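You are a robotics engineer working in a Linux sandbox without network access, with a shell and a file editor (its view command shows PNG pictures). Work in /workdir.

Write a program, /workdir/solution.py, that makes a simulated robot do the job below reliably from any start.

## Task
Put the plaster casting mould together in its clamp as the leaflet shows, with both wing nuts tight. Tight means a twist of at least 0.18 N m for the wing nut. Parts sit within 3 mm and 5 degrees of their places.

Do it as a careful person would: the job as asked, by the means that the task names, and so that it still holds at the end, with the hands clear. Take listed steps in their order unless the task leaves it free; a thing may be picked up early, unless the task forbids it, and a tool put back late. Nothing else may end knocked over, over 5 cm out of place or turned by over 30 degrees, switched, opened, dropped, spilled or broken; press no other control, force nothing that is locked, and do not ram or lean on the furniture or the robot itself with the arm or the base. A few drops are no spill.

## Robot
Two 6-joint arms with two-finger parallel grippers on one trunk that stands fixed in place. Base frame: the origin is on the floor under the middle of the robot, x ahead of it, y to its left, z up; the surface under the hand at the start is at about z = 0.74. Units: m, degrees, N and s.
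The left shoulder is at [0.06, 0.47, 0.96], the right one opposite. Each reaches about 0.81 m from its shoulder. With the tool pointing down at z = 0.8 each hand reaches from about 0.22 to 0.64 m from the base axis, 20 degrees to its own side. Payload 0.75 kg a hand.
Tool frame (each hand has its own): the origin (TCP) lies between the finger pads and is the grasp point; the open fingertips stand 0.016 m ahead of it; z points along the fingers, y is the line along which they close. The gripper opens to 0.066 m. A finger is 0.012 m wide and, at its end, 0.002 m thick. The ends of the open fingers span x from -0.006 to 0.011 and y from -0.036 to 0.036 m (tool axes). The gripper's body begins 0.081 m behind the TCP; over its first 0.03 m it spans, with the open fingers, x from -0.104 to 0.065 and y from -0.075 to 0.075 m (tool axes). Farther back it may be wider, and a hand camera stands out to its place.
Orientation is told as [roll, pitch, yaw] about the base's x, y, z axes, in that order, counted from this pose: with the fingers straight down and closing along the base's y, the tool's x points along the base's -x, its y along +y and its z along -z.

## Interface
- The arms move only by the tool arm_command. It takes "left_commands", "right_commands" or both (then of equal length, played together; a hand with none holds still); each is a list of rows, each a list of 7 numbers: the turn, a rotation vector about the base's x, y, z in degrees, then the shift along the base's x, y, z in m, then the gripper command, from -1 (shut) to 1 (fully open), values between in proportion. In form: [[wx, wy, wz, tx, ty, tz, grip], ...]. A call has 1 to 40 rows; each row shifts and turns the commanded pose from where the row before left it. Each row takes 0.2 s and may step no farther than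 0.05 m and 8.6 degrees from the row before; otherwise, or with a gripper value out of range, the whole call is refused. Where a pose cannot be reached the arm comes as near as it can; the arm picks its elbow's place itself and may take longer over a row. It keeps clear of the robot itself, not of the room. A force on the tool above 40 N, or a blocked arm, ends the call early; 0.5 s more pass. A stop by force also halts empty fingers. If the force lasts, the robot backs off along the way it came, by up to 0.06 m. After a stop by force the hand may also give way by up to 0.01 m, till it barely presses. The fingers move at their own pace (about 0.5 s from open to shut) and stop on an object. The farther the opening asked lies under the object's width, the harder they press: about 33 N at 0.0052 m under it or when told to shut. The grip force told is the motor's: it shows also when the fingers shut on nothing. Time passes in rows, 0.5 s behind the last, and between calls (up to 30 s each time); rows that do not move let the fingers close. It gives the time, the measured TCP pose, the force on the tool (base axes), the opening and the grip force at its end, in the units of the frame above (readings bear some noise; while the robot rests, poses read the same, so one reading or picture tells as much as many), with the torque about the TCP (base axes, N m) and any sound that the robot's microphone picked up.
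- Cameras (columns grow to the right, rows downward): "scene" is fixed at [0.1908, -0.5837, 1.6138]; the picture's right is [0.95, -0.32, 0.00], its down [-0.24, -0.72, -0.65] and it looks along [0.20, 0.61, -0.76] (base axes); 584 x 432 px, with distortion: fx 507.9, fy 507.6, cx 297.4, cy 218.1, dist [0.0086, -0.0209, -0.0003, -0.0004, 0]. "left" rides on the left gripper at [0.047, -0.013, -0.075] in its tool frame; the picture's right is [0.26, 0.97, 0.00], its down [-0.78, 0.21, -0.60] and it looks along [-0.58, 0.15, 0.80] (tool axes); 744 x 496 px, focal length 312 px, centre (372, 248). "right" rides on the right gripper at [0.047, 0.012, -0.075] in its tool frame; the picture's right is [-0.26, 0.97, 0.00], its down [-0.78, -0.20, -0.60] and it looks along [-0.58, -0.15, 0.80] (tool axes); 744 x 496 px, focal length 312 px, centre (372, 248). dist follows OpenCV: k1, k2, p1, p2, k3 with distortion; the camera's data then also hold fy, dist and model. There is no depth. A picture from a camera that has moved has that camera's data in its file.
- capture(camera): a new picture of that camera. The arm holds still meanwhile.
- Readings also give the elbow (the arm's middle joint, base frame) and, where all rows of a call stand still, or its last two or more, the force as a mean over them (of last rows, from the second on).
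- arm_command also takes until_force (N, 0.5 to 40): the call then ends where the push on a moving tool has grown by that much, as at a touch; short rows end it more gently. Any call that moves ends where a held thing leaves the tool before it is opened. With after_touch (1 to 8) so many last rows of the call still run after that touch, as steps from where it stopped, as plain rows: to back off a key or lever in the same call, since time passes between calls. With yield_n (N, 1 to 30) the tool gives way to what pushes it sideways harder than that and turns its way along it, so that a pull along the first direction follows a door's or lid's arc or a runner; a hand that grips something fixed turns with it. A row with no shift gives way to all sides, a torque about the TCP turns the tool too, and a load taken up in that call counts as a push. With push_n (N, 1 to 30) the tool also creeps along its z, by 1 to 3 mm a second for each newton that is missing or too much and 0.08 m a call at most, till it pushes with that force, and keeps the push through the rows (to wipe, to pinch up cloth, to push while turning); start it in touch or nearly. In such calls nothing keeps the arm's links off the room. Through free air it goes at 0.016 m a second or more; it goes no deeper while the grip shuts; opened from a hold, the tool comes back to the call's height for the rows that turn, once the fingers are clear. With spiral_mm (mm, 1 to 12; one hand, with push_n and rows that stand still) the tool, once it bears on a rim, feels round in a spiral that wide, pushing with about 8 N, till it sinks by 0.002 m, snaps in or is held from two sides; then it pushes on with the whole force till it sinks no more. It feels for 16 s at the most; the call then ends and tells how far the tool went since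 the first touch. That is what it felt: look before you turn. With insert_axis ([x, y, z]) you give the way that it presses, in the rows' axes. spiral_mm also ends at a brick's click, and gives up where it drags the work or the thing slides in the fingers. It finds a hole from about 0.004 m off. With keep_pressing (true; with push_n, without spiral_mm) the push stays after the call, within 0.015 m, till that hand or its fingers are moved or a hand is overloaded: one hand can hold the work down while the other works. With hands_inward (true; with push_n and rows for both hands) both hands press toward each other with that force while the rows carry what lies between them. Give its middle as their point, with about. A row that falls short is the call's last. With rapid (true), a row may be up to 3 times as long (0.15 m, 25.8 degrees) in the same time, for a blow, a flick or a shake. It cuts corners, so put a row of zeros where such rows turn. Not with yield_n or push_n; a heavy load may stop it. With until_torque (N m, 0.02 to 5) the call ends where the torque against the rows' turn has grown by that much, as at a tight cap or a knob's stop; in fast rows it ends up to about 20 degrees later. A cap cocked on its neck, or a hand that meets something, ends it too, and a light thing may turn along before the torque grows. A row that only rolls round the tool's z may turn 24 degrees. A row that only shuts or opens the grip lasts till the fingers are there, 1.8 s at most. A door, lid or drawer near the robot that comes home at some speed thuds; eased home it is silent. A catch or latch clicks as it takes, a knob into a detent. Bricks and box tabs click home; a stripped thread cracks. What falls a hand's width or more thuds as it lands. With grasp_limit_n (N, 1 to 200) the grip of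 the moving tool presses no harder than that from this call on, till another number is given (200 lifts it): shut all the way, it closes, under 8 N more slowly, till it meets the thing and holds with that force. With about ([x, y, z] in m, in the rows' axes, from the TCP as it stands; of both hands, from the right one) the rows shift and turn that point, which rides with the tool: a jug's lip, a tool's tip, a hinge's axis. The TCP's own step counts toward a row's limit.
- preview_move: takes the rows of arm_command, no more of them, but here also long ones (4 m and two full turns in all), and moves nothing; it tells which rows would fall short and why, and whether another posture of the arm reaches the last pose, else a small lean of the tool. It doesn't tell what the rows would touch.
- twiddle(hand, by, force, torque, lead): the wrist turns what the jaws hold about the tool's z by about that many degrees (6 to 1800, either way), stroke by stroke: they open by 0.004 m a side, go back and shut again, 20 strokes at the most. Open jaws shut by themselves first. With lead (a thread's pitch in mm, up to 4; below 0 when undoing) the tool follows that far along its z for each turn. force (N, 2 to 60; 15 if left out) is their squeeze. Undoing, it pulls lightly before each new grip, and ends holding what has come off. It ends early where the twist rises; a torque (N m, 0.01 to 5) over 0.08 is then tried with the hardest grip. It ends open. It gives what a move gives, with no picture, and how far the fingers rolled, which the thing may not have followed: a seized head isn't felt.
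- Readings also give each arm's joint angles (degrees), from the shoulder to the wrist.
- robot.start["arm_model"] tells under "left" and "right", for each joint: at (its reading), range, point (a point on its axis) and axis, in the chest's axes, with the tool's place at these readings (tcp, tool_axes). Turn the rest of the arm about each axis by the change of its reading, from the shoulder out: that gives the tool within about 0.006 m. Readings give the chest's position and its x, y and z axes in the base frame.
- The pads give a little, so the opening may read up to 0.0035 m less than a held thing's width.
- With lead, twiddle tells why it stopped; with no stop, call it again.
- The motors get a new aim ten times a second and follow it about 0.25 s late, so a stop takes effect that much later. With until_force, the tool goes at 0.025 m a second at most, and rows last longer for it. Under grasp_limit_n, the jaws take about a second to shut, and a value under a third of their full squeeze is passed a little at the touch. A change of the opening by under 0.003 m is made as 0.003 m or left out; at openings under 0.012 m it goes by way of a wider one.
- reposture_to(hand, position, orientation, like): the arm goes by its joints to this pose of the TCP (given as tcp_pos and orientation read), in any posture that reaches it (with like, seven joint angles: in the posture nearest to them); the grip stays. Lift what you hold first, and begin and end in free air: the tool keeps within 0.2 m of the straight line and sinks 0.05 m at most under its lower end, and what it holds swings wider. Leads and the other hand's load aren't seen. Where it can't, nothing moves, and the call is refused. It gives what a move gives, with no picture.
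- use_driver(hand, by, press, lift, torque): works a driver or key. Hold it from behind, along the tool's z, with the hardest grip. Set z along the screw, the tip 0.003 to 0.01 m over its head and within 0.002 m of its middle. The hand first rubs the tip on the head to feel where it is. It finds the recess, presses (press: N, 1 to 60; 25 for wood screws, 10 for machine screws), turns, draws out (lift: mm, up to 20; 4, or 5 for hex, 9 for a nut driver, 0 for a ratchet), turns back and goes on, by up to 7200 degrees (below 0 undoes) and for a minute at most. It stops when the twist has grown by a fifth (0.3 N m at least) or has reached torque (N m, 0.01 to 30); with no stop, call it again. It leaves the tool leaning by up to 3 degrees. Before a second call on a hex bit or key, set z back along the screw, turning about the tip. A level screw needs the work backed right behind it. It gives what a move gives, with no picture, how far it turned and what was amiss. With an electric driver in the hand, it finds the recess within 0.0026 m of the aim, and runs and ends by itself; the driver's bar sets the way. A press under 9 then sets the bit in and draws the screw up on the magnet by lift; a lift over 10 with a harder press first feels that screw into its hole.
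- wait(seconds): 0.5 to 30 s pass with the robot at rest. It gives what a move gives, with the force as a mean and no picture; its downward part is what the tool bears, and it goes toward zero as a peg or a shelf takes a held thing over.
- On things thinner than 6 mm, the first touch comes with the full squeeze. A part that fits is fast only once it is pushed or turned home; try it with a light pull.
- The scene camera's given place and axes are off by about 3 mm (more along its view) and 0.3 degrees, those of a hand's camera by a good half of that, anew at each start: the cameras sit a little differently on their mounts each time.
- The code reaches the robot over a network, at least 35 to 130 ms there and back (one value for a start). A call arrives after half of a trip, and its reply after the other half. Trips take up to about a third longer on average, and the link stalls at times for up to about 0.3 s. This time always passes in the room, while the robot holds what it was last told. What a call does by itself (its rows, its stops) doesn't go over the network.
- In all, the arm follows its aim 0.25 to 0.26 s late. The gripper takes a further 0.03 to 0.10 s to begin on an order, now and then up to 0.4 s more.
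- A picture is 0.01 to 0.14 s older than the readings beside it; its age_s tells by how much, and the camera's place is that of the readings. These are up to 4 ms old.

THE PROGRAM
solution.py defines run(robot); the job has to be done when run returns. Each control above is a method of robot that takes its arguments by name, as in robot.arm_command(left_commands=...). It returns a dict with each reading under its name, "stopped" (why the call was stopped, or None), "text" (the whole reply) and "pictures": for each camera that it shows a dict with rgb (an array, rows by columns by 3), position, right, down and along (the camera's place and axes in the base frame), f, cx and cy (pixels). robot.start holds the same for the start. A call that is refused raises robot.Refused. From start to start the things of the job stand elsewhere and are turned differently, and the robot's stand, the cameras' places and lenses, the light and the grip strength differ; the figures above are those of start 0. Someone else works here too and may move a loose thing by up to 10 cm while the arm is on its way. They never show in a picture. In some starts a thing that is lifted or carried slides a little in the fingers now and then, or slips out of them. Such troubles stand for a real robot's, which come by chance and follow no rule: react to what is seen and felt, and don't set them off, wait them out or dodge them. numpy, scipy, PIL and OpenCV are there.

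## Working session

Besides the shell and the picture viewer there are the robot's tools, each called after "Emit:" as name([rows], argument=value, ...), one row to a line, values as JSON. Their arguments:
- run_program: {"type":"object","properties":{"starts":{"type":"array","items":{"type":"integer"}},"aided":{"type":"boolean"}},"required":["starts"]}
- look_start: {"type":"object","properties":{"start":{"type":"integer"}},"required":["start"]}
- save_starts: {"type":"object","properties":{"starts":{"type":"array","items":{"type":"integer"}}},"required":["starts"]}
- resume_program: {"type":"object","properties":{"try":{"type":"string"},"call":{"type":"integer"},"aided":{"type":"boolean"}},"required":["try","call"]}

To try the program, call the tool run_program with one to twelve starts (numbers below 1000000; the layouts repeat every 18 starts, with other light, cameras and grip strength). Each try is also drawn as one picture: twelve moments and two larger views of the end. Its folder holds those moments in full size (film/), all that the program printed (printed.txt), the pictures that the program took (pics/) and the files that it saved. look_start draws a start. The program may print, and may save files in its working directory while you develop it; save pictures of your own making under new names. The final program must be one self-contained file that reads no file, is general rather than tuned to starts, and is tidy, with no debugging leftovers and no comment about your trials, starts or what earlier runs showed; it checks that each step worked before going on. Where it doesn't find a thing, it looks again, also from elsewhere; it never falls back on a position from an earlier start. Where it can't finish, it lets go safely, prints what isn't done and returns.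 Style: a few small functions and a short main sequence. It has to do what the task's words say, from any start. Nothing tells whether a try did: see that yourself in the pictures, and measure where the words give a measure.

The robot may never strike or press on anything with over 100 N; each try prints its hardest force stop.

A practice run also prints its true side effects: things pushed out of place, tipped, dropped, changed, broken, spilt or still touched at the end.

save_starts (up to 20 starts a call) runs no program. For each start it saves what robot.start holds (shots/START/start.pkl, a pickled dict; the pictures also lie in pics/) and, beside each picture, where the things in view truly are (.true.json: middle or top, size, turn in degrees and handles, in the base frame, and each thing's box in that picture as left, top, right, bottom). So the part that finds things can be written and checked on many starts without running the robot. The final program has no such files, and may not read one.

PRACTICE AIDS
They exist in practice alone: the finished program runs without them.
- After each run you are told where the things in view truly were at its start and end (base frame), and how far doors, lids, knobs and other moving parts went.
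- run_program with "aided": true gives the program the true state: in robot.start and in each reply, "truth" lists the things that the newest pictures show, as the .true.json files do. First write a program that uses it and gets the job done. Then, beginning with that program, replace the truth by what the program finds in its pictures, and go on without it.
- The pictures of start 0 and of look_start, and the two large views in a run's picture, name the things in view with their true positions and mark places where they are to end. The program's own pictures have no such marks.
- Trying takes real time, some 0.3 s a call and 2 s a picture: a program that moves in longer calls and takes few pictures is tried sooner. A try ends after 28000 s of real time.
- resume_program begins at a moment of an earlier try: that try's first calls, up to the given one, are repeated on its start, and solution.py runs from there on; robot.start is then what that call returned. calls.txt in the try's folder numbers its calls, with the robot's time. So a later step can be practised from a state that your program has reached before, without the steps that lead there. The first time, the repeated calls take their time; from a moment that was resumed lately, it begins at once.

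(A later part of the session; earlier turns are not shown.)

```bash
cd /workdir; sed -n 138,182p src/p2_vision.py; cat src/p3_arm.py src/p4_cell.py
```

```text
            for into, out, _, wall in spans + spans[-2::-1]:
                through = (into <= enter) & (enter < out)
                enter[through], facing[through] = out[through], -wall[through]
            hit = enter < np.minimum(leave, depth[i])
            i = i[hit]
            depth[i], normal[i], stuff[i], who[i] = enter[hit], facing[hit] @ T[:3, :3].T, block.stuff, k
    stuff[(stuff == SHADE) & (normal[:, 2] > 0.7)] = STEEL
    return depth, normal, stuff, who


class View:
    """A picture with its camera and the things that may show in it."""

    def __init__(self, picture, camera, things):
        self.camera, self.things, self.leads = camera, things, []
        self.rgb = picture["rgb"].astype(np.float32)
        self.stuff = stuff = classify(self.rgb)
        self.blurred = lru_cache(5)(lambda blur: cv2.GaussianBlur(stuff, (0, 0), blur / 2.5))
        self.size = np.array(self.rgb.shape[1::-1])
        self.focal = np.array([picture["f"], picture.get("fy", picture["f"])])
        self.centre, self.dist = np.array([picture["cx"], picture["cy"]]), picture.get("dist", np.zeros(5))

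    def known(self):
        return [thing for thing in self.things if thing.anchor is not None]

    def bodies(self):
        return [(thing.shape, thing.pose()) for thing in self.known()]

    def project(self, points):
        local = carry(inv(self.camera.pose()), points)
        xy = local[..., :2] / np.maximum(local[..., 2:], 1)
        r2 = np.minimum((xy * xy).sum(-1, keepdims=True), 1.5)
        return self.centre + self.focal * xy * (1 + self.dist[0] * r2 + self.dist[1] * r2 * r2)

    def rays(self, pixels):
        return unit(np.c_[(pixels - self.centre) / self.focal, np.ones(len(pixels))]) @ self.camera.pose()[:3, :3].T

    def contains(self, pixels):
        return ((pixels > 3) & (pixels < self.size - 4)).all(-1)

    def at(self, pixels):
        x, y = np.moveaxis(np.clip(pixels.round().astype(int), 0, self.size - 1), -1, 0)
        return y, x




# ---------------------------------------------------------------- the arms

SHOULDER = {"left": np.array([60, 470, 220]), "right": np.array([60, -470, 220])}
SIGNS = {"left": np.array([-1, 1, 1, -1, 1, -1]), "right": np.ones(6)}
LINKS = [(0, 0, 0), (0, 0, 0), (60, 0, 300), (300, 0, 0), (0, 0, 0), (0, 0, 0)]
JOINT_AXES = "zyyxyx"
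UPPER_ARM, FOREARM, HAND, REACH = np.hypot(60, 300), 300, 199.7, 603
LIMITS = np.array([(-120, -80, 20, -165, 12, -165), (120, 68, 165, 165, 120, 165)])
STOPS = np.array([(-175, -104, 18, -174, 5, -174), (175, 69.8, 177, 174, 125.5, 174)])
FRICTION = np.array([0.2, 0.6, 0.15, 0, 0, 0])
WIDEST, TIP = 66, np.array([3.4, 0, 16])
LEVEL = np.array([1, 1, 0.35])


def links(hand, q):
    """The frames of the six joints and of the tool."""
    frames = [shift(*SHOULDER[hand])]
    for link, axis, angle in zip(LINKS, JOINT_AXES, SIGNS[hand] * q - [0, 0, 90, 0, 0, 0]):
        frames.append(frames[-1] @ shift(*link) @ turn(axis, angle))
    return frames[1:] + [frames[-1] @ turn("y", 90) @ shift(z=HAND)]


def wrist(hand, T):
    return T[..., :3, 3] - HAND * T[..., :3, 2] - SHOULDER[hand]


def joints(hand, T):
    """The joint angles for one tool pose or for many."""
    w = wrist(hand, T)
    d = np.minimum(norm(w, axis=-1), UPPER_ARM + FOREARM - 0.5)
    swing, rise = np.arctan2(w[..., 1], w[..., 0]), np.arctan2(w[..., 2], norm(w[..., :2], axis=-1))
    upper, lower = (np.arccos((a * a + d * d - b * b) / (2 * a * d)) for a, b in ((UPPER_ARM, FOREARM), (FOREARM, UPPER_ARM)))
    shoulder, pitch = np.arctan2(300, 60) - rise - upper, lower - rise
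    x = np.stack([np.cos(swing) * np.cos(pitch), np.sin(swing) * np.cos(pitch), -np.sin(pitch)], -1)
    y = np.stack([-np.sin(swing), np.cos(swing), 0 * swing], -1)
    M = np.stack([x, y, np.cross(x, y)], -2) @ T[..., :3, :3]
    angles = [swing, shoulder, pitch + np.pi / 2 - shoulder, np.arctan2(M[..., 1, 2], -M[..., 2, 2]),
              np.arccos(M[..., 0, 2].clip(-1, 1)), np.arctan2(M[..., 0, 1], -M[..., 0, 0])]
    return SIGNS[hand] * np.degrees(np.stack(angles, -1))


def between(A, B, steps):
    """Poses along the straight way from A to B."""
    return [A @ twist(untwist(inv(A) @ B) * (k + 1) / steps) for k in range(steps)]


class Linkage(Frame):
    """Where the joint readings put the tool; its states are the errors of those readings."""

    def __init__(self, belief, hand):
        super().__init__(belief)
        self.hand, self.q = hand, None
        belief.restart(self.i, np.array([1, 1, 2, 2, 2, 2.5]))

    def frames(self):
        return links(self.hand, self.q + self.belief.mean[self.i])

    def pose(self):
        return self.frames()[-1]

    def sway(self):
        sway = np.zeros((6, STATES))
        columns = [adjoint(T)[:, 3 + "xyz".index(axis)] for T, axis in zip(self.frames(), JOINT_AXES)]
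        sway[:, self.i] = np.array(columns).T * SIGNS[self.hand]
        return sway


class Arm:
    """Moves one tool to true poses, making up for friction and for the errors of the readings."""

    def __init__(self, robot, belief, hand):
        self.robot, self.hand, self.load = robot, hand, None
        self.linkage = Linkage(belief, hand)
        self.tool = Frame(belief).put(np.eye(4), FIRM, self.linkage)
        self.fingers = Thing(belief, "fingers").put(np.eye(4), FIRM, self.tool)
        self.read(robot.start)
        self.mount = inv(links(hand, self.linkage.q)[-1]) @ camera_pose(robot.start["pictures"][hand])
        self.camera = Frame(belief).put(self.mount, loose(1.8, 0.2), self.tool)
        self.command, self.heading, self.opening, self.in_step = self.linkage.q, np.zeros(6), WIDEST, False
        self.seen_at = np.zeros(6)

    def read(self, reply):
        T = shift(*(1000 * np.array(reply[self.hand + "_tcp_pos"]) - [0, 0, TABLE_HEIGHT]))
        roll, pitch, yaw = reply[self.hand + "_orientation"]
        self.linkage.q = joints(self.hand, T @ turn("z", yaw) @ turn("y", pitch) @ turn("x", roll) @ DOWN)
        self.width, self.reply = 1000 * reply[self.hand + "_gripper_width"], reply
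        self.fingers.shape = fingers(round(self.width, 1))

    def aim(self, T):
        """The joint readings at which the tool truly is at T."""
        return joints(self.hand, T @ inv(self.tool.local())) - self.linkage.belief.mean[self.linkage.i]

    def true(self, q):
        return links(self.hand, q + self.linkage.belief.mean[self.linkage.i])[-1] @ self.tool.local()

    def reaches(self, T):
        q = self.aim(T)
        return (norm(wrist(self.hand, T), axis=-1) <= REACH + 0.5) & ((q > LIMITS[0]) & (q < LIMITS[1])).all(-1)

    def body(self, T, opening):
        """The hand at T and the forearm behind it, as shapes with their poses."""
        return [(gripper(round(opening), self.hand), T), (FOREARM_SHAPE, links(self.hand, joints(self.hand, T))[2])]

    def viewpoint(self, point, distance, tilt, roll=0, swing=0):
        """The tool pose from which the camera sees a point, clear of the fingers."""
        return (shift(*point) @ turn("z", swing + bearing(point - SHOULDER[self.hand])) @ turn("y", -tilt)
                @ turn("z", roll) @ DOWN @ shift(*-carry(self.mount, distance * unit(np.array([0, -0.4, 1])))))

    def within_reach(self, T):
        """T, drawn level toward the shoulder as far as needed."""
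        w = wrist(self.hand, T)
        excess = max(0, norm(w[:2]) - np.sqrt(max(0, (REACH - 2) ** 2 - w[2] ** 2)))
        return shift(*(-excess * unit(w[:2]))) @ T

    def rows(self, goal, pace):
        """Rows that take the command to the joint angles goal."""
        for count in range(1, 400):
            poses = [links(self.hand, q)[-1] for q in np.linspace(self.command, goal, count + 1)]
            steps = np.array([np.r_[untwist(B @ inv(A))[3:], (B - A)[:3, 3] / 1000] for A, B in zip(poses, poses[1:])])
            roll_only = np.allclose(goal[:5], self.command[:5])
            if (norm(steps[:, :3], axis=1).max() <= pace * (23 if roll_only else 8.4)
                    and norm(steps[:, 3:], axis=1).max() <= pace * 0.048):
                break
        self.command = goal
        return [[*map(float, step), self.opening * 2 / WIDEST - 1] for step in steps]

    def send(self, rows, **options):
        """Play rows; gives whether the arm got through them."""
        for k in range(0, len(rows), 40):
            self.read(self.robot.arm_command(**{self.hand + "_commands": rows[k:k + 40]}, **options))
            astray = k + 40 >= len(rows) and np.abs(self.command - self.linkage.q).max() > 8
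            dropped = self.load and self.width < 0.8
            if self.reply["stopped"] or "push_n" in options or astray or dropped:
                self.command, self.heading, self.in_step = self.linkage.q, np.zeros(6), False
                if dropped:
                    thing, self.load = self.load, None
                    thing.lose()
                    raise Trouble(f"the {thing.kind} has slipped out of the hand")
                return False
        return True

    def follow(self, path, pace=0.8):
        """Pass through a list of joint readings; a joint that turns back first takes up its friction."""
        rows, at = [], self.linkage.q
        sag = self.command - at - FRICTION * self.heading
        for q, pace in zip(path, np.broadcast_to(pace, len(path))):
            self.heading = np.where(np.abs(q - at) > 0.08, np.sign(q - at), self.heading)
            rows += self.rows((q + sag + FRICTION * self.heading).clip(*STOPS), pace)
            at = q
        return self.send(rows)

    def slide(self, *goals):
        """Go straight from pose to pose; a push that the hand exerts is kept."""
        poses = [self.tool.pose(), *goals]
        return self.follow([self.aim(T) for A, B in zip(poses, goals) for T in between(A, B, int(1 + norm((B - A)[:3, 3]) // 8))])

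    def miss(self, goal, points):
        """How far points of the tool are from where goal has them; height counts less."""
        return (carry(goal, points) - carry(self.tool.pose(), points)) * LEVEL

    def correct(self, goal, points):
        """One step toward goal; the wrist does the fine part."""
        step = self.aim(goal) - self.linkage.q
        step[:3] *= np.abs(step[:3]) > (0.25, 0.15, 0.4)
        slope = lever(carry(self.tool.pose(), points)) @ self.linkage.sway()[:, self.linkage.i]
        slope = (slope * LEVEL[:, None]).reshape(-1, 6)
        left, own = self.miss(goal, points).ravel() - slope @ step, slope[:, 3:]
        step[3:] += np.linalg.solve(own.T @ own + 0.2 * len(points) * np.eye(3), own.T @ left).clip(-1.5, 1.5)
        self.follow([self.linkage.q + step * [1, 1, 1, 0.75, 0.75, 0.75]])

    def settle(self, goal, points, tolerance):
        """Go straight to a pose and correct till the points are in place; gives whether they came near."""
        self.slide(goal)
        for k in range(8):
            miss = norm(self.miss(goal, points), axis=1).max()
            if miss < tolerance * (1 + k / 10) or k == 7 or self.reply["stopped"]:
                return miss < 2 * tolerance
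            self.correct(goal, points)

    def grip(self, opening):
        self.opening = float(opening)
        self.send(self.rows(self.command, 1) * 2)

    def synchronise(self):
        """In free air, make the robot's commanded pose known again after a stop."""
        if not self.in_step:
            self.command, self.heading, self.in_step = self.linkage.q, np.zeros(6), True
            with suppress(self.robot.Refused):
                self.read(self.robot.reposture_to(
                    hand=self.hand, position=self.reply[self.hand + "_tcp_pos"],
                    orientation=self.reply[self.hand + "_orientation"], like=self.reply[self.hand + "_joint angles"]))


# ---------------------------------------------------------------- looking and moving about

KINDS = ["clamp", "leaflet", "foot", "collar", "bar", "side", "side", "side", "side", "nut", "nut"]
PARKED = np.array([65, -20, 105, 0, 95, 0])
PLAY = {"foot": flat(0.7, 0.5), "side": flat(0.4, 0.4), "collar": flat(0.5, 0.4),
        "bar": np.array([0.7, 0.7, 0.2, 0.2, 0.2, 0.4]), "nut": np.array([0.15, 0.15, 0.4, 0.2, 0.2, 6])}
SLIP = np.array([1, 0.4, 1, 1, 1.5, 1.2])


class Cell:
    """The robot and everything that it knows of its table."""

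    def __init__(self, robot):
        self.robot, self.belief = robot, Belief()
        self.things = [Thing(self.belief, kind) for kind in KINDS]
        self.clamp, self.foot, self.parts = self.things[0], self.things[2], self.things[2:]
        self.margin, self.reserved = 5, []
        self.arms = [Arm(robot, self.belief, hand) for hand in SHOULDER]
        self.scene = Frame(self.belief).put(camera_pose(robot.start["pictures"]["scene"]), loose(3, 0.3))

    def capture(self, arm):
        if arm is None:
            return View(self.robot.capture(camera="scene")["pictures"]["scene"], self.scene, self.things)
        picture = self.robot.capture(camera=arm.hand)["pictures"][arm.hand]
        arm.linkage.q = joints(arm.hand, camera_pose(picture) @ inv(arm.mount))
        if np.abs(arm.linkage.q - arm.seen_at).max() > 0.05:
            arm.tool.put(np.eye(4), loose(0.7, 0.15), arm.linkage)
            arm.linkage.drift(np.full(6, 0.06))
        arm.seen_at = arm.linkage.q
        return View(picture, arm.camera, self.things + [a.fingers for a in self.arms])

    def other(self, arm):
        return self.arms[arm is self.arms[0]]

    def look(self, arm=None, seek=()):
        """Take a picture and bring what is known up to date; search it for lost things of the kinds in seek."""
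        view = self.capture(arm)
        if arm and not arm.load:
            measure(view, arm.fingers)
        for thing in sorted(view.known(), key=lambda t: t.parent is not None and not t.seat):
            if thing.kind in ("leaflet", "fingers"):
                continue
            if thing.seat:
                thing.rattle(PLAY[thing.kind])
            elif thing.parent is None and thing is not self.clamp:
                thing.drift(flat(1.5, 1.5, thing.pose()))
            thing.score = measure(view, thing)
            if thing.score is not None and thing.parent is None and thing is not self.clamp:
                thing.lost = thing.score < (NEEDED[thing.kind] if thing.lost else TRUSTED)
        moved = {t.kind for t in self.things if t.lost and t.score is not None}
        for kind in sorted(moved | set(seek), key=KINDS.index):
            search(view, [t for t in self.things if t.kind == kind and t.lost])
        return view

    def obstacles(self, but=()):
        held = [arm.load for arm in self.arms]
        return self.reserved + [(t.shape, t.pose()) for t in self.things
                                if t.anchor is not None and t not in held and t not in but]

    def room(self, arm, T, obstacles):
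        """The least distance of the hand, with what it holds, from the obstacles."""
        moving = arm.body(T, max(arm.width, arm.opening))
        if arm.load:
            moving.append((arm.load.shape, T @ arm.load.local()))
        return min(clearance(*body, *obstacle) for body in moving for obstacle in obstacles + TABLE_AND_TRUNK)

    def way(self, arm, goal, level):
        """Joint readings that lead up to a level, across and down to goal."""
        legs = []
        for T in (arm.tool.pose(), goal):
            rise = max(0, level - T[2, 3])
            legs.append([arm.aim(T)] + [arm.aim(arm.within_reach(shift(z=z) @ T)).clip(*STOPS)
                                        for z in np.linspace(0, rise, 2 + int(rise // 25))[1:] if rise])
        a, b = legs[0][-1], legs[1][-1]
        count = 2 + int((np.abs(b - a) / [3.5, 3.5, 5, 7, 7, 7]).max())
        return legs[0][1:] + list(np.linspace(a, b, count))[1:] + legs[1][-2::-1]

    def travel(self, arm, goal, margin=22):
        """Go to a pose by the lowest way that is clear, or else by the clearest."""
        arm.synchronise()
        other = self.other(arm)
        obstacles, ends = self.obstacles() + other.body(other.tool.pose(), other.opening), [arm.tool.pose(), goal]
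        tight = [self.room(arm, T, obstacles) - 2 for T in ends]

        def spare(q):
            T = arm.true(q)
            needed = min(margin, *(room + 0.1 * norm(untwist(inv(E) @ T)) for room, E in zip(tight, ends)))
            return self.room(arm, T, obstacles) - needed

        best = -np.inf, None
        for level in (0, 90, 130, 170, 210, 250, 290, 340):
            path = self.way(arm, goal, level)
            least = min(0, *map(spare, path))
            best = max(best, (least - level / 200, path), key=lambda b: b[0])
            if least == 0:
                break
        path, careful = best[1], 0
        while careful < len(path) and self.room(arm, arm.true(path[-1 - careful]), obstacles) < margin + 5:
            careful += 1
        split = len(path) - careful
        for part, pace in ((path[:split], 0.65 if arm.load else 0.9), (path[split:], 0.25)):
            if not arm.follow(part, pace):
                raise Trouble("the arm was stopped on its way")

    def park(self, but=None):
        for arm in self.arms:
            if arm is not but and np.abs(arm.linkage.q - PARKED).max() > 5:
                self.travel(arm, arm.true(PARKED))

    def look_at(self, arm, point, distance, roll=0, tilt=0, seek=()):
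        """Look at a point from above, or as nearly so as the arm reaches."""
        self.park(but=arm)
        for lean in range(tilt, 70, 5):
            T = arm.viewpoint(point, distance, lean, roll)
            if arm.reaches(T) and self.room(arm, T, self.obstacles()) > 25:
                self.travel(arm, T)
                return self.look(arm, seek)
        return None

    def watch(self, arm, thing, pose, tools):
        """Bring the other hand's camera to where it best sees a thing at a pose while arm works at these tool poses."""
        watcher, points = self.other(arm), carry(pose, thing.shape.points[::7])
        obstacles = self.obstacles(but=[thing]) + [body for T in tools for body in arm.body(T, arm.opening)]
        best, watcher.opening = (np.inf, None), WIDEST
        for distance, tilt, swing in product((230, 270, 320, 380), (25, 40, 55), (-30, -15, 0, 15, 30)):
            T = watcher.viewpoint(carry(pose, thing.shape.centre) * [1, 1, 0.8], distance, tilt, swing=swing)
            cost = distance / 100 + ((tilt - 40) / 25) ** 2 + (swing / 50) ** 2
            if cost < best[0] and watcher.reaches(T) and self.room(watcher, T, obstacles) > 28:
                eye = (T @ watcher.mount)[:3, 3]
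                hidden = cast(obstacles, eye, unit(points - eye))[0] < norm(points - eye, axis=1) - 2
                best = min(best, (cost + 4 * hidden.mean(), T), key=lambda b: b[0])
        if best[1] is not None:
            self.travel(watcher, best[1])

    def nearest_arm(self, point):
        return min(self.arms, key=lambda arm: norm(SHOULDER[arm.hand] - point))

    def find(self, things):
        """Look for lost things with the scene camera, then with the hands: at any leads, and all over the table."""
        def missing():
            return {thing.kind for thing in things if thing.lost}

        def visits(lead):
            return sum(norm(lead.place - place) < 40 for place in visited)

        if not missing():
            return
        leads, visited = [Lead(0.7, t.kind, t.middle()) for t in things if t.lost and t.anchor is not None], []
        leads += [Lead(0.36, None, np.array([x, y, 0])) for y in (-150, -400, 100, 350, 550) for x in (400, 620)]
        self.park()
        view = self.look(seek=missing())
        while missing() and len(visited) < 26:
            found = [thing.middle() for thing in self.parts if not thing.lost]
            leads = [lead for lead in leads + (view.leads if view else [])
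                     if not lead.kind or lead.kind in missing() and all(norm(lead.place - p) > 25 for p in found)]
            lead = max(leads, key=lambda lead: lead.score - 0.2 * visits(lead))
            distance, roll = min(330, 170 + 1.5 * SHAPES[lead.kind or "clamp"].radius), (0, 70, -70)[visits(lead) % 3]
            view = self.look_at(self.nearest_arm(lead.place), lead.place, distance, roll, 10, missing())
            visited.append(lead.place)
            for thing in things:
                thing.fell |= thing.lost and thing.anchor is not None and len(visited) > 1
        for thing in things:
            if thing.lost:
                thing.put(None, FIRM)

    def survey(self):
        """Find the clamp, calibrate both arms on it, and find the parts."""
        self.park()
        self.look(seek=KINDS)
        self.find([self.clamp])
        if self.clamp.lost:
            raise Trouble("the clamp was not found")
        for arm in self.arms:
            good = 0
            for distance, roll, tilt in ((380, 0, 0), (320, 50, 0), (300, -50, 20), (350, 90, 0), (330, -20, 10)):
                if good < 3 and self.look_at(arm, self.clamp.pose()[:3, 3], distance, roll, tilt, seek=KINDS):
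                    good += (self.clamp.score or 0) >= TRUSTED
        self.find(self.parts)
```

```bash
cd /workdir; cat src/p5_plan.py src/p6_handle.py
```

```text
# ---------------------------------------------------------------- choosing grasps

BACK_OFF, REGRASP, DEAD_END, SHORTLIST = 45, 2.5, 40, 40
Pinch = namedtuple("Pinch", "place direction width opening cost slant lean past", defaults=(0, 0, 0, 0))
PINCHES = {
    "foot": [Pinch((0, 0, 15), a, 42, 62, past=5) for a in range(0, 180, 15)],
    "side": [Pinch((0, 37, z), 0, 16, 36, cost, slant=40, lean=20) for z, cost in ((53, 0), (58, 1.5))],
    "collar": [Pinch(carry(turn("z", a), np.array([0, 43, 8.5])), a, 24, 44, slant=30) for a in range(0, 360, 90)],
    "bar": [Pinch((0, y, 3), 90, 50, 66, (y / 30) ** 2, slant=16) for y in range(-60, 61, 15)]
    + [Pinch((x, 0, 3), 90, 10, 24, cost=5, lean=20) for x in (-20, 20)],
    "nut": [Pinch((0, 0, 7), 0, 38, 58, slant=20, lean=15, past=5)]
    + [Pinch((0, 0, 2.5), a, 18, 52, cost=2, lean=10, past=7) for a in range(60, 121, 5)]
    + [Pinch((0, y, 10), 90, 4, 22, cost=3, slant=24, lean=10, past=5) for y in (-17, 17)],
    "lying nut": [Pinch((12, 0, 1), 0, 38, 52, slant=24, past=5)],
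}


class Grasp:
    """The tool tilts about the line of the jaws. To reach far it may also slant or lean; the part then gives way."""

    def __init__(self, pinch, rest, flip, tilt, slant, lean):
        self.width, self.tilt, self.slant, self.lean = pinch.width, tilt, slant, lean
        self.opening = min(WIDEST, round(pinch.opening + (abs(slant) + abs(lean)) * (pinch.width > 10) / 2))
        x, y, z = pinch.place
        z = max(z, min(z, 2.5) + self.opening / 2 * abs(np.sin(np.radians(lean)))) + 5.5 * abs(np.sin(np.radians(tilt)))
        self.at = inv(rest) @ shift(x, y, z) @ turn("z", pinch.direction + flip)
        self.firm = slant == 0 and abs(lean) <= 5 and pinch.width > 5
        self.awkward = (max(0, abs(tilt) - 30) / 8) ** 2 + pinch.cost  # What it costs more to seat a part so.
        self.cost = pinch.cost + (tilt / 30) ** 2 + abs(slant) / 4 + abs(lean) / 3
        self.past = pinch.past * np.sin(np.radians(tilt))  # Tilted fingers reach past the middle of a round part.
        self.pose = self.skewed(1)

    def skewed(self, share):
        return (self.at @ turn("z", share * self.slant) @ shift(x=-self.past)
                @ turn("x", share * self.lean) @ turn("y", self.tilt) @ DOWN @ shift(*-TIP))


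@lru_cache(None)
def grasps(kind):
    rest = FALLEN["nut"][0] if kind == "lying nut" else np.eye(4)
    return [Grasp(pinch, rest, *angles) for pinch in PINCHES[kind] for angles in product(
        (0, 180), range(-55, 56, 5), np.unique(np.linspace(-pinch.slant, pinch.slant, 9)), range(-pinch.lean, pinch.lean + 1, 5))]


class Target:
    """Where a part may go, the cost of going there, and how high above it a part that misses would land."""

    def __init__(self, local, cost, step=None, base=None):
        self.local, self.cost, self.step, self.base = local, cost, step, base
        self.rim, self.outward = (step.rim, step.outward) if step else (0, 0)

    def pose(self, height=0, outward=0):
        return shift(z=height) @ (self.base.pose() if self.base else np.eye(4)) @ self.local @ shift(y=outward)

    def above(self):
        return self.pose(self.rim + 16, 2 * self.outward)


def strain(arm, tools, above):
    """What it costs an arm to work at these tool poses and at those above them; infinite if it can't."""
    q = arm.aim(tools)
    stretch = np.maximum(*(norm(wrist(arm.hand, T), axis=-1) for T in (tools, above)))
    fine = (stretch < REACH - 2) & ((q > LIMITS[0]) & (q < LIMITS[1])).all(-1)
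    cost = (np.maximum(0, stretch - 575) / 20) ** 2 + (q[..., 3] / 90) ** 2 + (q[..., 5] / 130) ** 4 + (20 / q[..., 4]) ** 2
    return np.where(fine, cost, np.inf)


def take_costs(arm, poses, grasp):
    return strain(arm, poses @ grasp, shift(z=20) @ poses @ grasp)


def put_costs(arm, targets, tools):
    """For each target and each of these grasps, the cost of putting the part there."""
    poses, above = (np.array(column)[:, None] @ tools for column in zip(*((t.pose(), t.above()) for t in targets)))
    return strain(arm, poses, above) + [[t.cost] for t in targets]


def fits(cell, arm, thing, T, opening):
    """Whether the opened hand has room at T and on its way there."""
    obstacles = cell.obstacles(but=[thing]) + TABLE_AND_TRUNK
    return all(clearance(*body, *obstacle) > cell.margin for back in (5, BACK_OFF)
               for body in arm.body(T @ shift(z=-back), opening) for obstacle in obstacles)


def can_take(cell, arm, thing, grasp):
    return (clearance(gripper(grasp.opening - 5, arm.hand), grasp.pose, thing.shape, np.eye(4)) > -0.1
            and fits(cell, arm, thing, thing.pose() @ grasp.pose, grasp.opening))


def let_go(width):
    return min(WIDEST, round(width + 12))


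def cheapest(table, allowed, count=1):
    """The indices of the lowest finite entries of a table that are allowed."""
    order = np.argsort(table, None)[:min(15 * SHORTLIST, np.isfinite(table).sum())]
    return list(islice((i for i in zip(*np.unravel_index(order, table.shape)) if allowed(*i)), count))


def free_spots(cell, thing, seats):
    """Targets on the table; the best are those from which a part can be taken to a seat with a new grasp."""
    firm = [g for g in grasps(thing.kind) if g.firm]
    table = np.array([put_costs(arm, seats, np.array([g.pose for g in firm])) + [g.cost + g.awkward for g in firm]
                      for arm in cell.arms])
    endings = cheapest(table, lambda a, s, g: fits(
        cell, cell.arms[a], thing, seats[s].pose() @ firm[g].pose, let_go(firm[g].width)), SHORTLIST)
    poses = np.array([shift(x, y) @ turn("z", yaw) @ shift(*-thing.shape.centre[:2]) for x in range(320, 620, 55)
                      for y in range(-400, 401, 50) for yaw in range(0, SYMMETRY[thing.kind], 30)])
    onward = np.min([np.full(len(poses), DEAD_END)] + [
        table[a, s, g] + take_costs(cell.arms[a], poses, firm[g].pose) for a, s, g in endings], 0)
    obstacles = cell.obstacles(but=[thing])
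    return [Target(T, REGRASP + cost) for T, cost in zip(poses, onward)
            if carry(T, thing.shape.sole)[:, 0].min() > 280
            and all(clearance(thing.shape, T, *obstacle) >= 30 for obstacle in obstacles)]


def best_target(cell, arm, thing, tool, width, targets):
    """The cheapest target for a part in this grasp, with its cost."""
    table = put_costs(arm, targets, tool[None])[:, 0] if targets else np.zeros(0)
    for (t,) in cheapest(table, lambda t: fits(cell, arm, thing, targets[t].pose() @ tool, let_go(width))):
        return table[t], targets[t]
    return np.inf, None


Move = namedtuple("Move", "cost thing arm grasp targets", defaults=(np.inf, None, None, None, None))


def discourage(move):
    """Make moves like one that has failed dearer."""
    move.thing.failures[move.arm] += 1
    for grasp in grasps(move.thing.kind):
        grasp.cost += grasp.width == move.grasp.width and abs(grasp.tilt - move.grasp.tilt) <= 10


def access(cell, thing):
    """The least cost of taking a part at all."""
    options = grasps(thing.kind)
    table = np.array([take_costs(arm, thing.pose(), np.array([g.pose for g in options])) + [g.cost for g in options]
                      for arm in cell.arms])
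    return min([np.inf] + [table[i] for i in cheapest(table, lambda a, g: can_take(cell, cell.arms[a], thing, options[g]))])


def best_move(cell, thing, targets):
    """The cheapest way to take a part to one of the targets."""
    best, seating = Move(), any(t.step for t in targets)
    usable = [g for g in grasps("lying " * bool(tipped(thing.pose())) + thing.kind) if g.firm or not seating]
    tools = np.array([g.pose for g in usable])
    for arm in cell.arms if targets else ():
        taking = take_costs(arm, thing.pose(), tools) + [g.cost + seating * g.awkward for g in usable] + thing.failures[arm]
        least = taking + (put_costs(arm, targets, tools).min(0) if seating else min(t.cost for t in targets))
        for (g,) in cheapest(least, lambda g: can_take(cell, arm, thing, usable[g]), SHORTLIST):
            if least[g] < best.cost:
                cost = taking[g] + best_target(cell, arm, thing, tools[g], usable[g].width, targets)[0]
                best = Move(cost, thing, arm, usable[g], targets) if cost < best.cost else best
    return best


def plan(cell, things, seats):
    """The best next move of one of the things: to a seat, or to a spot where it can be grasped better."""
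    for cell.margin in (5, 3, 1):
        moves = [best_move(cell, thing, seats) for thing in things]
        if min(move.cost for move in moves) > REGRASP + 2:
            moves += [best_move(cell, thing, free_spots(cell, thing, seats)) for thing in things]
        best = min(moves, key=lambda move: move.cost)
        if best.cost < DEAD_END:
            return best
    raise Trouble(f"the {things[0].kind} is out of reach")


# ---------------------------------------------------------------- picking and placing

COLLAR_Z = FOOT_FLOOR + SIDE_HEIGHT - RECESS
BAR_Z = BOARD_TOP + COLLAR_Z + COLLAR_HEIGHT
THREAD_Z = ROD_TOP - 7.2
Step = namedtuple("Step", "name kind pose rim outward leans", defaults=(0, (0,)))
STEPS = [
    Step("foot", "foot", shift(z=BOARD_TOP), RECESS),
    Step("back side", "side", shift(z=FOOT_FLOOR) @ turn("z", -90), RECESS, 5, leans=range(0, 16, 3)),
    Step("left side", "side", shift(z=FOOT_FLOOR), RECESS, 5),
    Step("right side", "side", shift(z=FOOT_FLOOR) @ turn("z", 180), RECESS, 5),
    Step("front side", "side", shift(z=FOOT_FLOOR) @ turn("z", 90), RECESS, 6),
    Step("collar", "collar", shift(z=COLLAR_Z), RECESS),
    Step("bar", "bar", shift(z=BAR_Z), ROD_TOP - BAR_Z),
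    Step("left wing nut", "nut", shift(0, ROD_Y, THREAD_Z), ROD_TOP - THREAD_Z),
    Step("right wing nut", "nut", shift(0, -ROD_Y, THREAD_Z), ROD_TOP - THREAD_Z),
]
MOULD = Shape(square(56, 56, BOARD_TOP, BAR_Z, PLASTER), box(-25, 25, -103, 103, BAR_Z, BAR_Z + BAR_HEIGHT), step=5)
FINGERTIPS = TIP + [[0, 10, 0], [0, -10, 0]]


def seats(cell, step):
    """The poses in which a part may go into its place. The sides and the collar go by the foot."""
    base = cell.foot if step.kind in ("side", "collar") else cell.clamp
    heel = shift(*SHAPES[step.kind].sole[0])
    return [Target(step.pose @ turn("z", yaw) @ heel @ turn("x", lean) @ inv(heel), lean / 2, step, base)
            for yaw in range(0, 360, 15 if step.kind == "nut" else SYMMETRY[step.kind]) for lean in step.leans]


def seated(cell, step):
    """The part that is in a step's place, if any."""
    return next((thing for thing in cell.parts if thing.seat is step), None)


def undone(cell):
    return [step for step in STEPS if not seated(cell, step)]


def next_step(cell, thing):
    return next(step for step in undone(cell) if step.kind == thing.kind)


def offsets(thing, pose):
    """How far the corners of a part's sole lie from where they would be at a pose."""
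    return carry(thing.pose(), thing.shape.sole) - carry(pose, thing.shape.sole)


def check_hold(cell, arm, watched=False, poses=()):
    """See how the part lies in the hand, with the other hand's camera too if it watches; it may have slid or turned."""
    thing = arm.load
    fingertips = inv(thing.local()) @ shift(*TIP)
    thing.drift(SLIP / 2, fingertips)
    views = [cell.look(eye) for eye in [arm] + [cell.other(arm)] * watched]
    tool, obstacles = arm.tool.pose(), cell.obstacles() + TABLE_AND_TRUNK
    up = tool[2, :3]
    moves = [np.r_[-way * up, 0, 0, 0] for way in (0, -5, 5, 10)] + [
        np.r_[0, 0, 0, angle * axis] for angle in (-7, 7) for axis in (up, np.eye(3)[1])]
    for _ in range(3):
        rivals = [shift(*TIP) @ twist(move) @ shift(*-TIP) @ thing.local() for move in moves] + list(poses)
        rivals = [T for T in rivals if all(clearance(thing.shape, tool @ T, *obstacle) > -4 for obstacle in obstacles)]
        if not measure_from(views, thing, rivals, 2 * SLIP, fingertips):
            break


def close_in(cell, arm, thing, tool):
    """Bring the open fingers round a part, to a pose in its frame; gives whether they got there."""
    thing.origin = thing.pose()
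    cell.park(but=arm)
    cell.travel(arm, arm.within_reach(thing.origin @ tool @ shift(z=-BACK_OFF)))
    for back, tolerance in ((22, 2.5), (0, 1.5)):
        cell.look(arm)
        if thing.lost or norm(offsets(thing, thing.origin), axis=1).max() > 15:
            raise Trouble(f"the {thing.kind} is not where it was")
        if not arm.settle(arm.within_reach(thing.pose() @ tool @ shift(z=-back)), FINGERTIPS, tolerance):
            return False
    return True


def back_off(arm):
    arm.slide(arm.within_reach(arm.tool.pose() @ shift(z=-BACK_OFF)))


def pick(cell, move):
    """Take a part and lift it; if it isn't held as it should be, let it go again where it stood."""
    arm, thing, grasp = move.arm, move.thing, move.grasp
    arm.opening = grasp.opening
    if close_in(cell, arm, thing, grasp.pose):
        arm.grip(0)
    if not arm.opening and abs(arm.width - grasp.width) <= 7 and arm.width > 0.8:
        down = arm.tool.pose()
        arm.load = thing.put(inv(down) @ thing.pose(), loose(2, 2), arm.tool)
        arm.slide(arm.within_reach(shift(z=25) @ down))
        check_hold(cell, arm, poses=[] if grasp.firm else [inv(grasp.skewed(share)) for share in (0.5, 0)])
        if thing.score > 0.35 and norm(carry(thing.local() @ grasp.pose, TIP) - TIP) < 10:
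            return
        arm.slide(down)
        arm.load = None
        thing.put(thing.origin, flat(4, 4, thing.origin))
    arm.grip(grasp.opening)
    back_off(arm)
    cell.look(arm)
    raise Trouble(f"the fingers did not get a good hold of the {thing.kind}")


def insert(cell, arm, target):
    """Bring the held part down into its place, unless it has turned in the hand so that this is out of reach.

    A side is drawn in against the foot's boss, which centres it. The bar and the nuts may feel for the rods.
    """
    thing, rim, outward = arm.load, target.rim, target.outward
    entered = rim - 2.5

    def tool(height, outward=0):
        return target.pose(height, outward) @ inv(thing.local())

    def height():
        check_hold(cell, arm, watched=bool(target.step))
        return offsets(thing, target.pose())[:, 2].mean()

    def aside():
        return norm(offsets(thing, target.pose())[:, :2].mean(0)) > 3 + outward / 2

    for attempt in range(5):
        for lift, tolerance in ((9, 2.5), (5, 1.1 if target.step and not outward else 2)):
            height()
            if target.step and not arm.reaches(tool(rim + lift, outward)):
                return False
            arm.settle(tool(rim + lift, outward), carry(thing.local(), thing.shape.sole), tolerance)
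        hovering = arm.command
        arm.slide(tool(rim + 2, outward), tool(rim + 1, -outward / 2), tool(rim - 5, -outward / 2))
        if not target.step:
            return True
        now = height()
        if now > max(1.5, rim - 6):
            circle = [turn("z", a) @ [2.5, 0, -2 - a / 60, 0] for a in range(0, 361, 45)]
            arm.slide(tool(now + 2), *[shift(*v[:3]) @ tool(now, -outward / 4) for v in circle], tool(now - 8))
            now = height()
        if now > entered and attempt and thing.kind in ("bar", "nut") and not aside():
            arm.send(arm.rows(arm.command, 1) * 2, push_n=5, spiral_mm=4, insert_axis=[0, 0, -1])
            now = height()
        if 2.5 < now < entered and not aside():
            arm.slide(tool(-5))
            now = height()
        if abs(now) < min(entered, 4.5) and not aside():
            return True
        arm.send(arm.rows(hovering, 0.3))
        arm.slide(shift(z=8) @ arm.tool.pose())
        arm.synchronise()
    raise Trouble(f"the {thing.kind} does not go into its place")


def gone(cell, thing):
    """Whether several new viewpoints agree that a part is not in its seat."""
    scores = (thing.score for roll, arm in product((0, 70), cell.arms) if cell.look_at(arm, thing.middle(), 230, roll, 10))
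    return all(score < 0.4 for score in scores if score is not None)


def check_seat(cell, arm, thing):
    """See with both cameras that a part has stayed in its seat and has knocked no side out; else they count as loose."""
    def scores(part):
        return [score for score in (agreement(view, part) for view in views) if score is not None]

    views, seat = [cell.look(eye) for eye in (arm, cell.other(arm))], thing.local()
    doubtful = [part for part in cell.parts if part.seat and part is not thing and part.kind == thing.kind == "side"
                and max(scores(part), default=1) < 0.3]
    if min(scores(thing), default=1) < 0.7:
        nearby = [shift(z=z) @ seat for z in (0, 3, 6)]
        measure_from([view for view in views if agreement(view, thing) is not None], thing, nearby, loose(2.5, 3))
        moved = norm(offsets(thing, thing.parent.pose() @ seat), axis=1).max() > 3.5 + 5 * (thing.kind == "nut")
        if moved and thing.score >= TRUSTED:
            thing.put(thing.pose(), loose(1, 1)).seat = None
        else:
            thing.put(seat, PLAY[thing.kind], thing.parent)
            doubtful += [thing] * bool(thing.score < TRUSTED)
    for part in doubtful:
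        if gone(cell, part):
            part.lose()


def place(cell, arm, target):
    """Put the held part down at a target, draw back and see where it is."""
    thing, step = arm.load, target.step
    down, above = (T @ inv(thing.local()) for T in (target.pose(), target.above()))
    cell.travel(arm, arm.within_reach(above))
    if step:
        cell.watch(arm, thing, target.pose(), [down, above, down @ shift(z=-BACK_OFF)])
    if not insert(cell, arm, target):
        return
    arm.load = None
    arm.grip(let_go(arm.width))
    if step:
        thing.put(step.pose @ upright(inv(step.pose) @ target.local), PLAY[thing.kind], target.base).seat = step
    else:
        thing.put(upright(thing.pose()), flat(2, 2))
    back_off(arm)
    if step:
        check_seat(cell, arm, thing)
    else:
        cell.look(arm)


def target_for_load(cell, arm, targets):
    """The best target for the way that a part really lies in the hand, if any."""
    for cell.margin in (4, 2, 0, -3):
        target = best_target(cell, arm, arm.load, inv(arm.load.local()), arm.width, targets)[1]
        if target:
            return target
    return None


def set_down(cell):
    """Put whatever is held on a free spot of the table, or else back where it came from."""
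    for arm in cell.arms:
        if arm.load:
            spots = free_spots(cell, arm.load, seats(cell, next_step(cell, arm.load)))
            place(cell, arm, target_for_load(cell, arm, spots) or Target(arm.load.origin, 0))


def carry_out(cell, move):
    """Pick a part and put it at one of the move's targets, or else on the table."""
    try:
        pick(cell, move)
        for _ in range(4):
            target = move.arm.load and target_for_load(cell, move.arm, move.targets)
            if target:
                place(cell, move.arm, target)
        set_down(cell)
    except Trouble as trouble:
        print(f"Trying again, since {trouble}.")
        discourage(move)
        with suppress(Trouble):
            set_down(cell)
    cell.find([move.thing])


def hemmed_in(cell, thing):
    """Whether the finished mould would make a part much harder to take."""
    cell.margin = 5
    now, cell.reserved = access(cell, thing), [(MOULD, cell.clamp.pose())]
    later, cell.reserved = access(cell, thing), []
    return later > now + 2 * REGRASP


def fetch_early(cell):
    """Bring out the parts that the finished mould would hem in."""
    for thing, _ in product(cell.parts[1:], range(3)):
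        if not thing.lost and hemmed_in(cell, thing):
            move = best_move(cell, thing, free_spots(cell, thing, seats(cell, next_step(cell, thing))))
            if move.cost < DEAD_END:
                carry_out(cell, move)


def assemble(cell):
    """Work through the leaflet, always at the first step that isn't done."""
    tries = Counter()
    while undone(cell):
        step = undone(cell)[0]
        tries[step.name] += 1
        if tries[step.name] > 18:
            raise Trouble(f"the {step.name} could not be put in place")
        parts = [thing for thing in cell.parts if thing.kind == step.kind and not thing.seat]
        if all(thing.lost for thing in parts):
            cell.find(parts)
        found = [thing for thing in parts if not thing.lost]
        standing = [thing for thing in found if not tipped(thing.pose())]
        if standing:
            carry_out(cell, plan(cell, standing, seats(cell, step)))
        elif not found:
            raise Trouble(f"the {step.kind} was not found")
        elif step.kind == "side":
            raise_side(cell, found[0], tries[step.name])
        else:
            raise_nut(cell, found[0])
```

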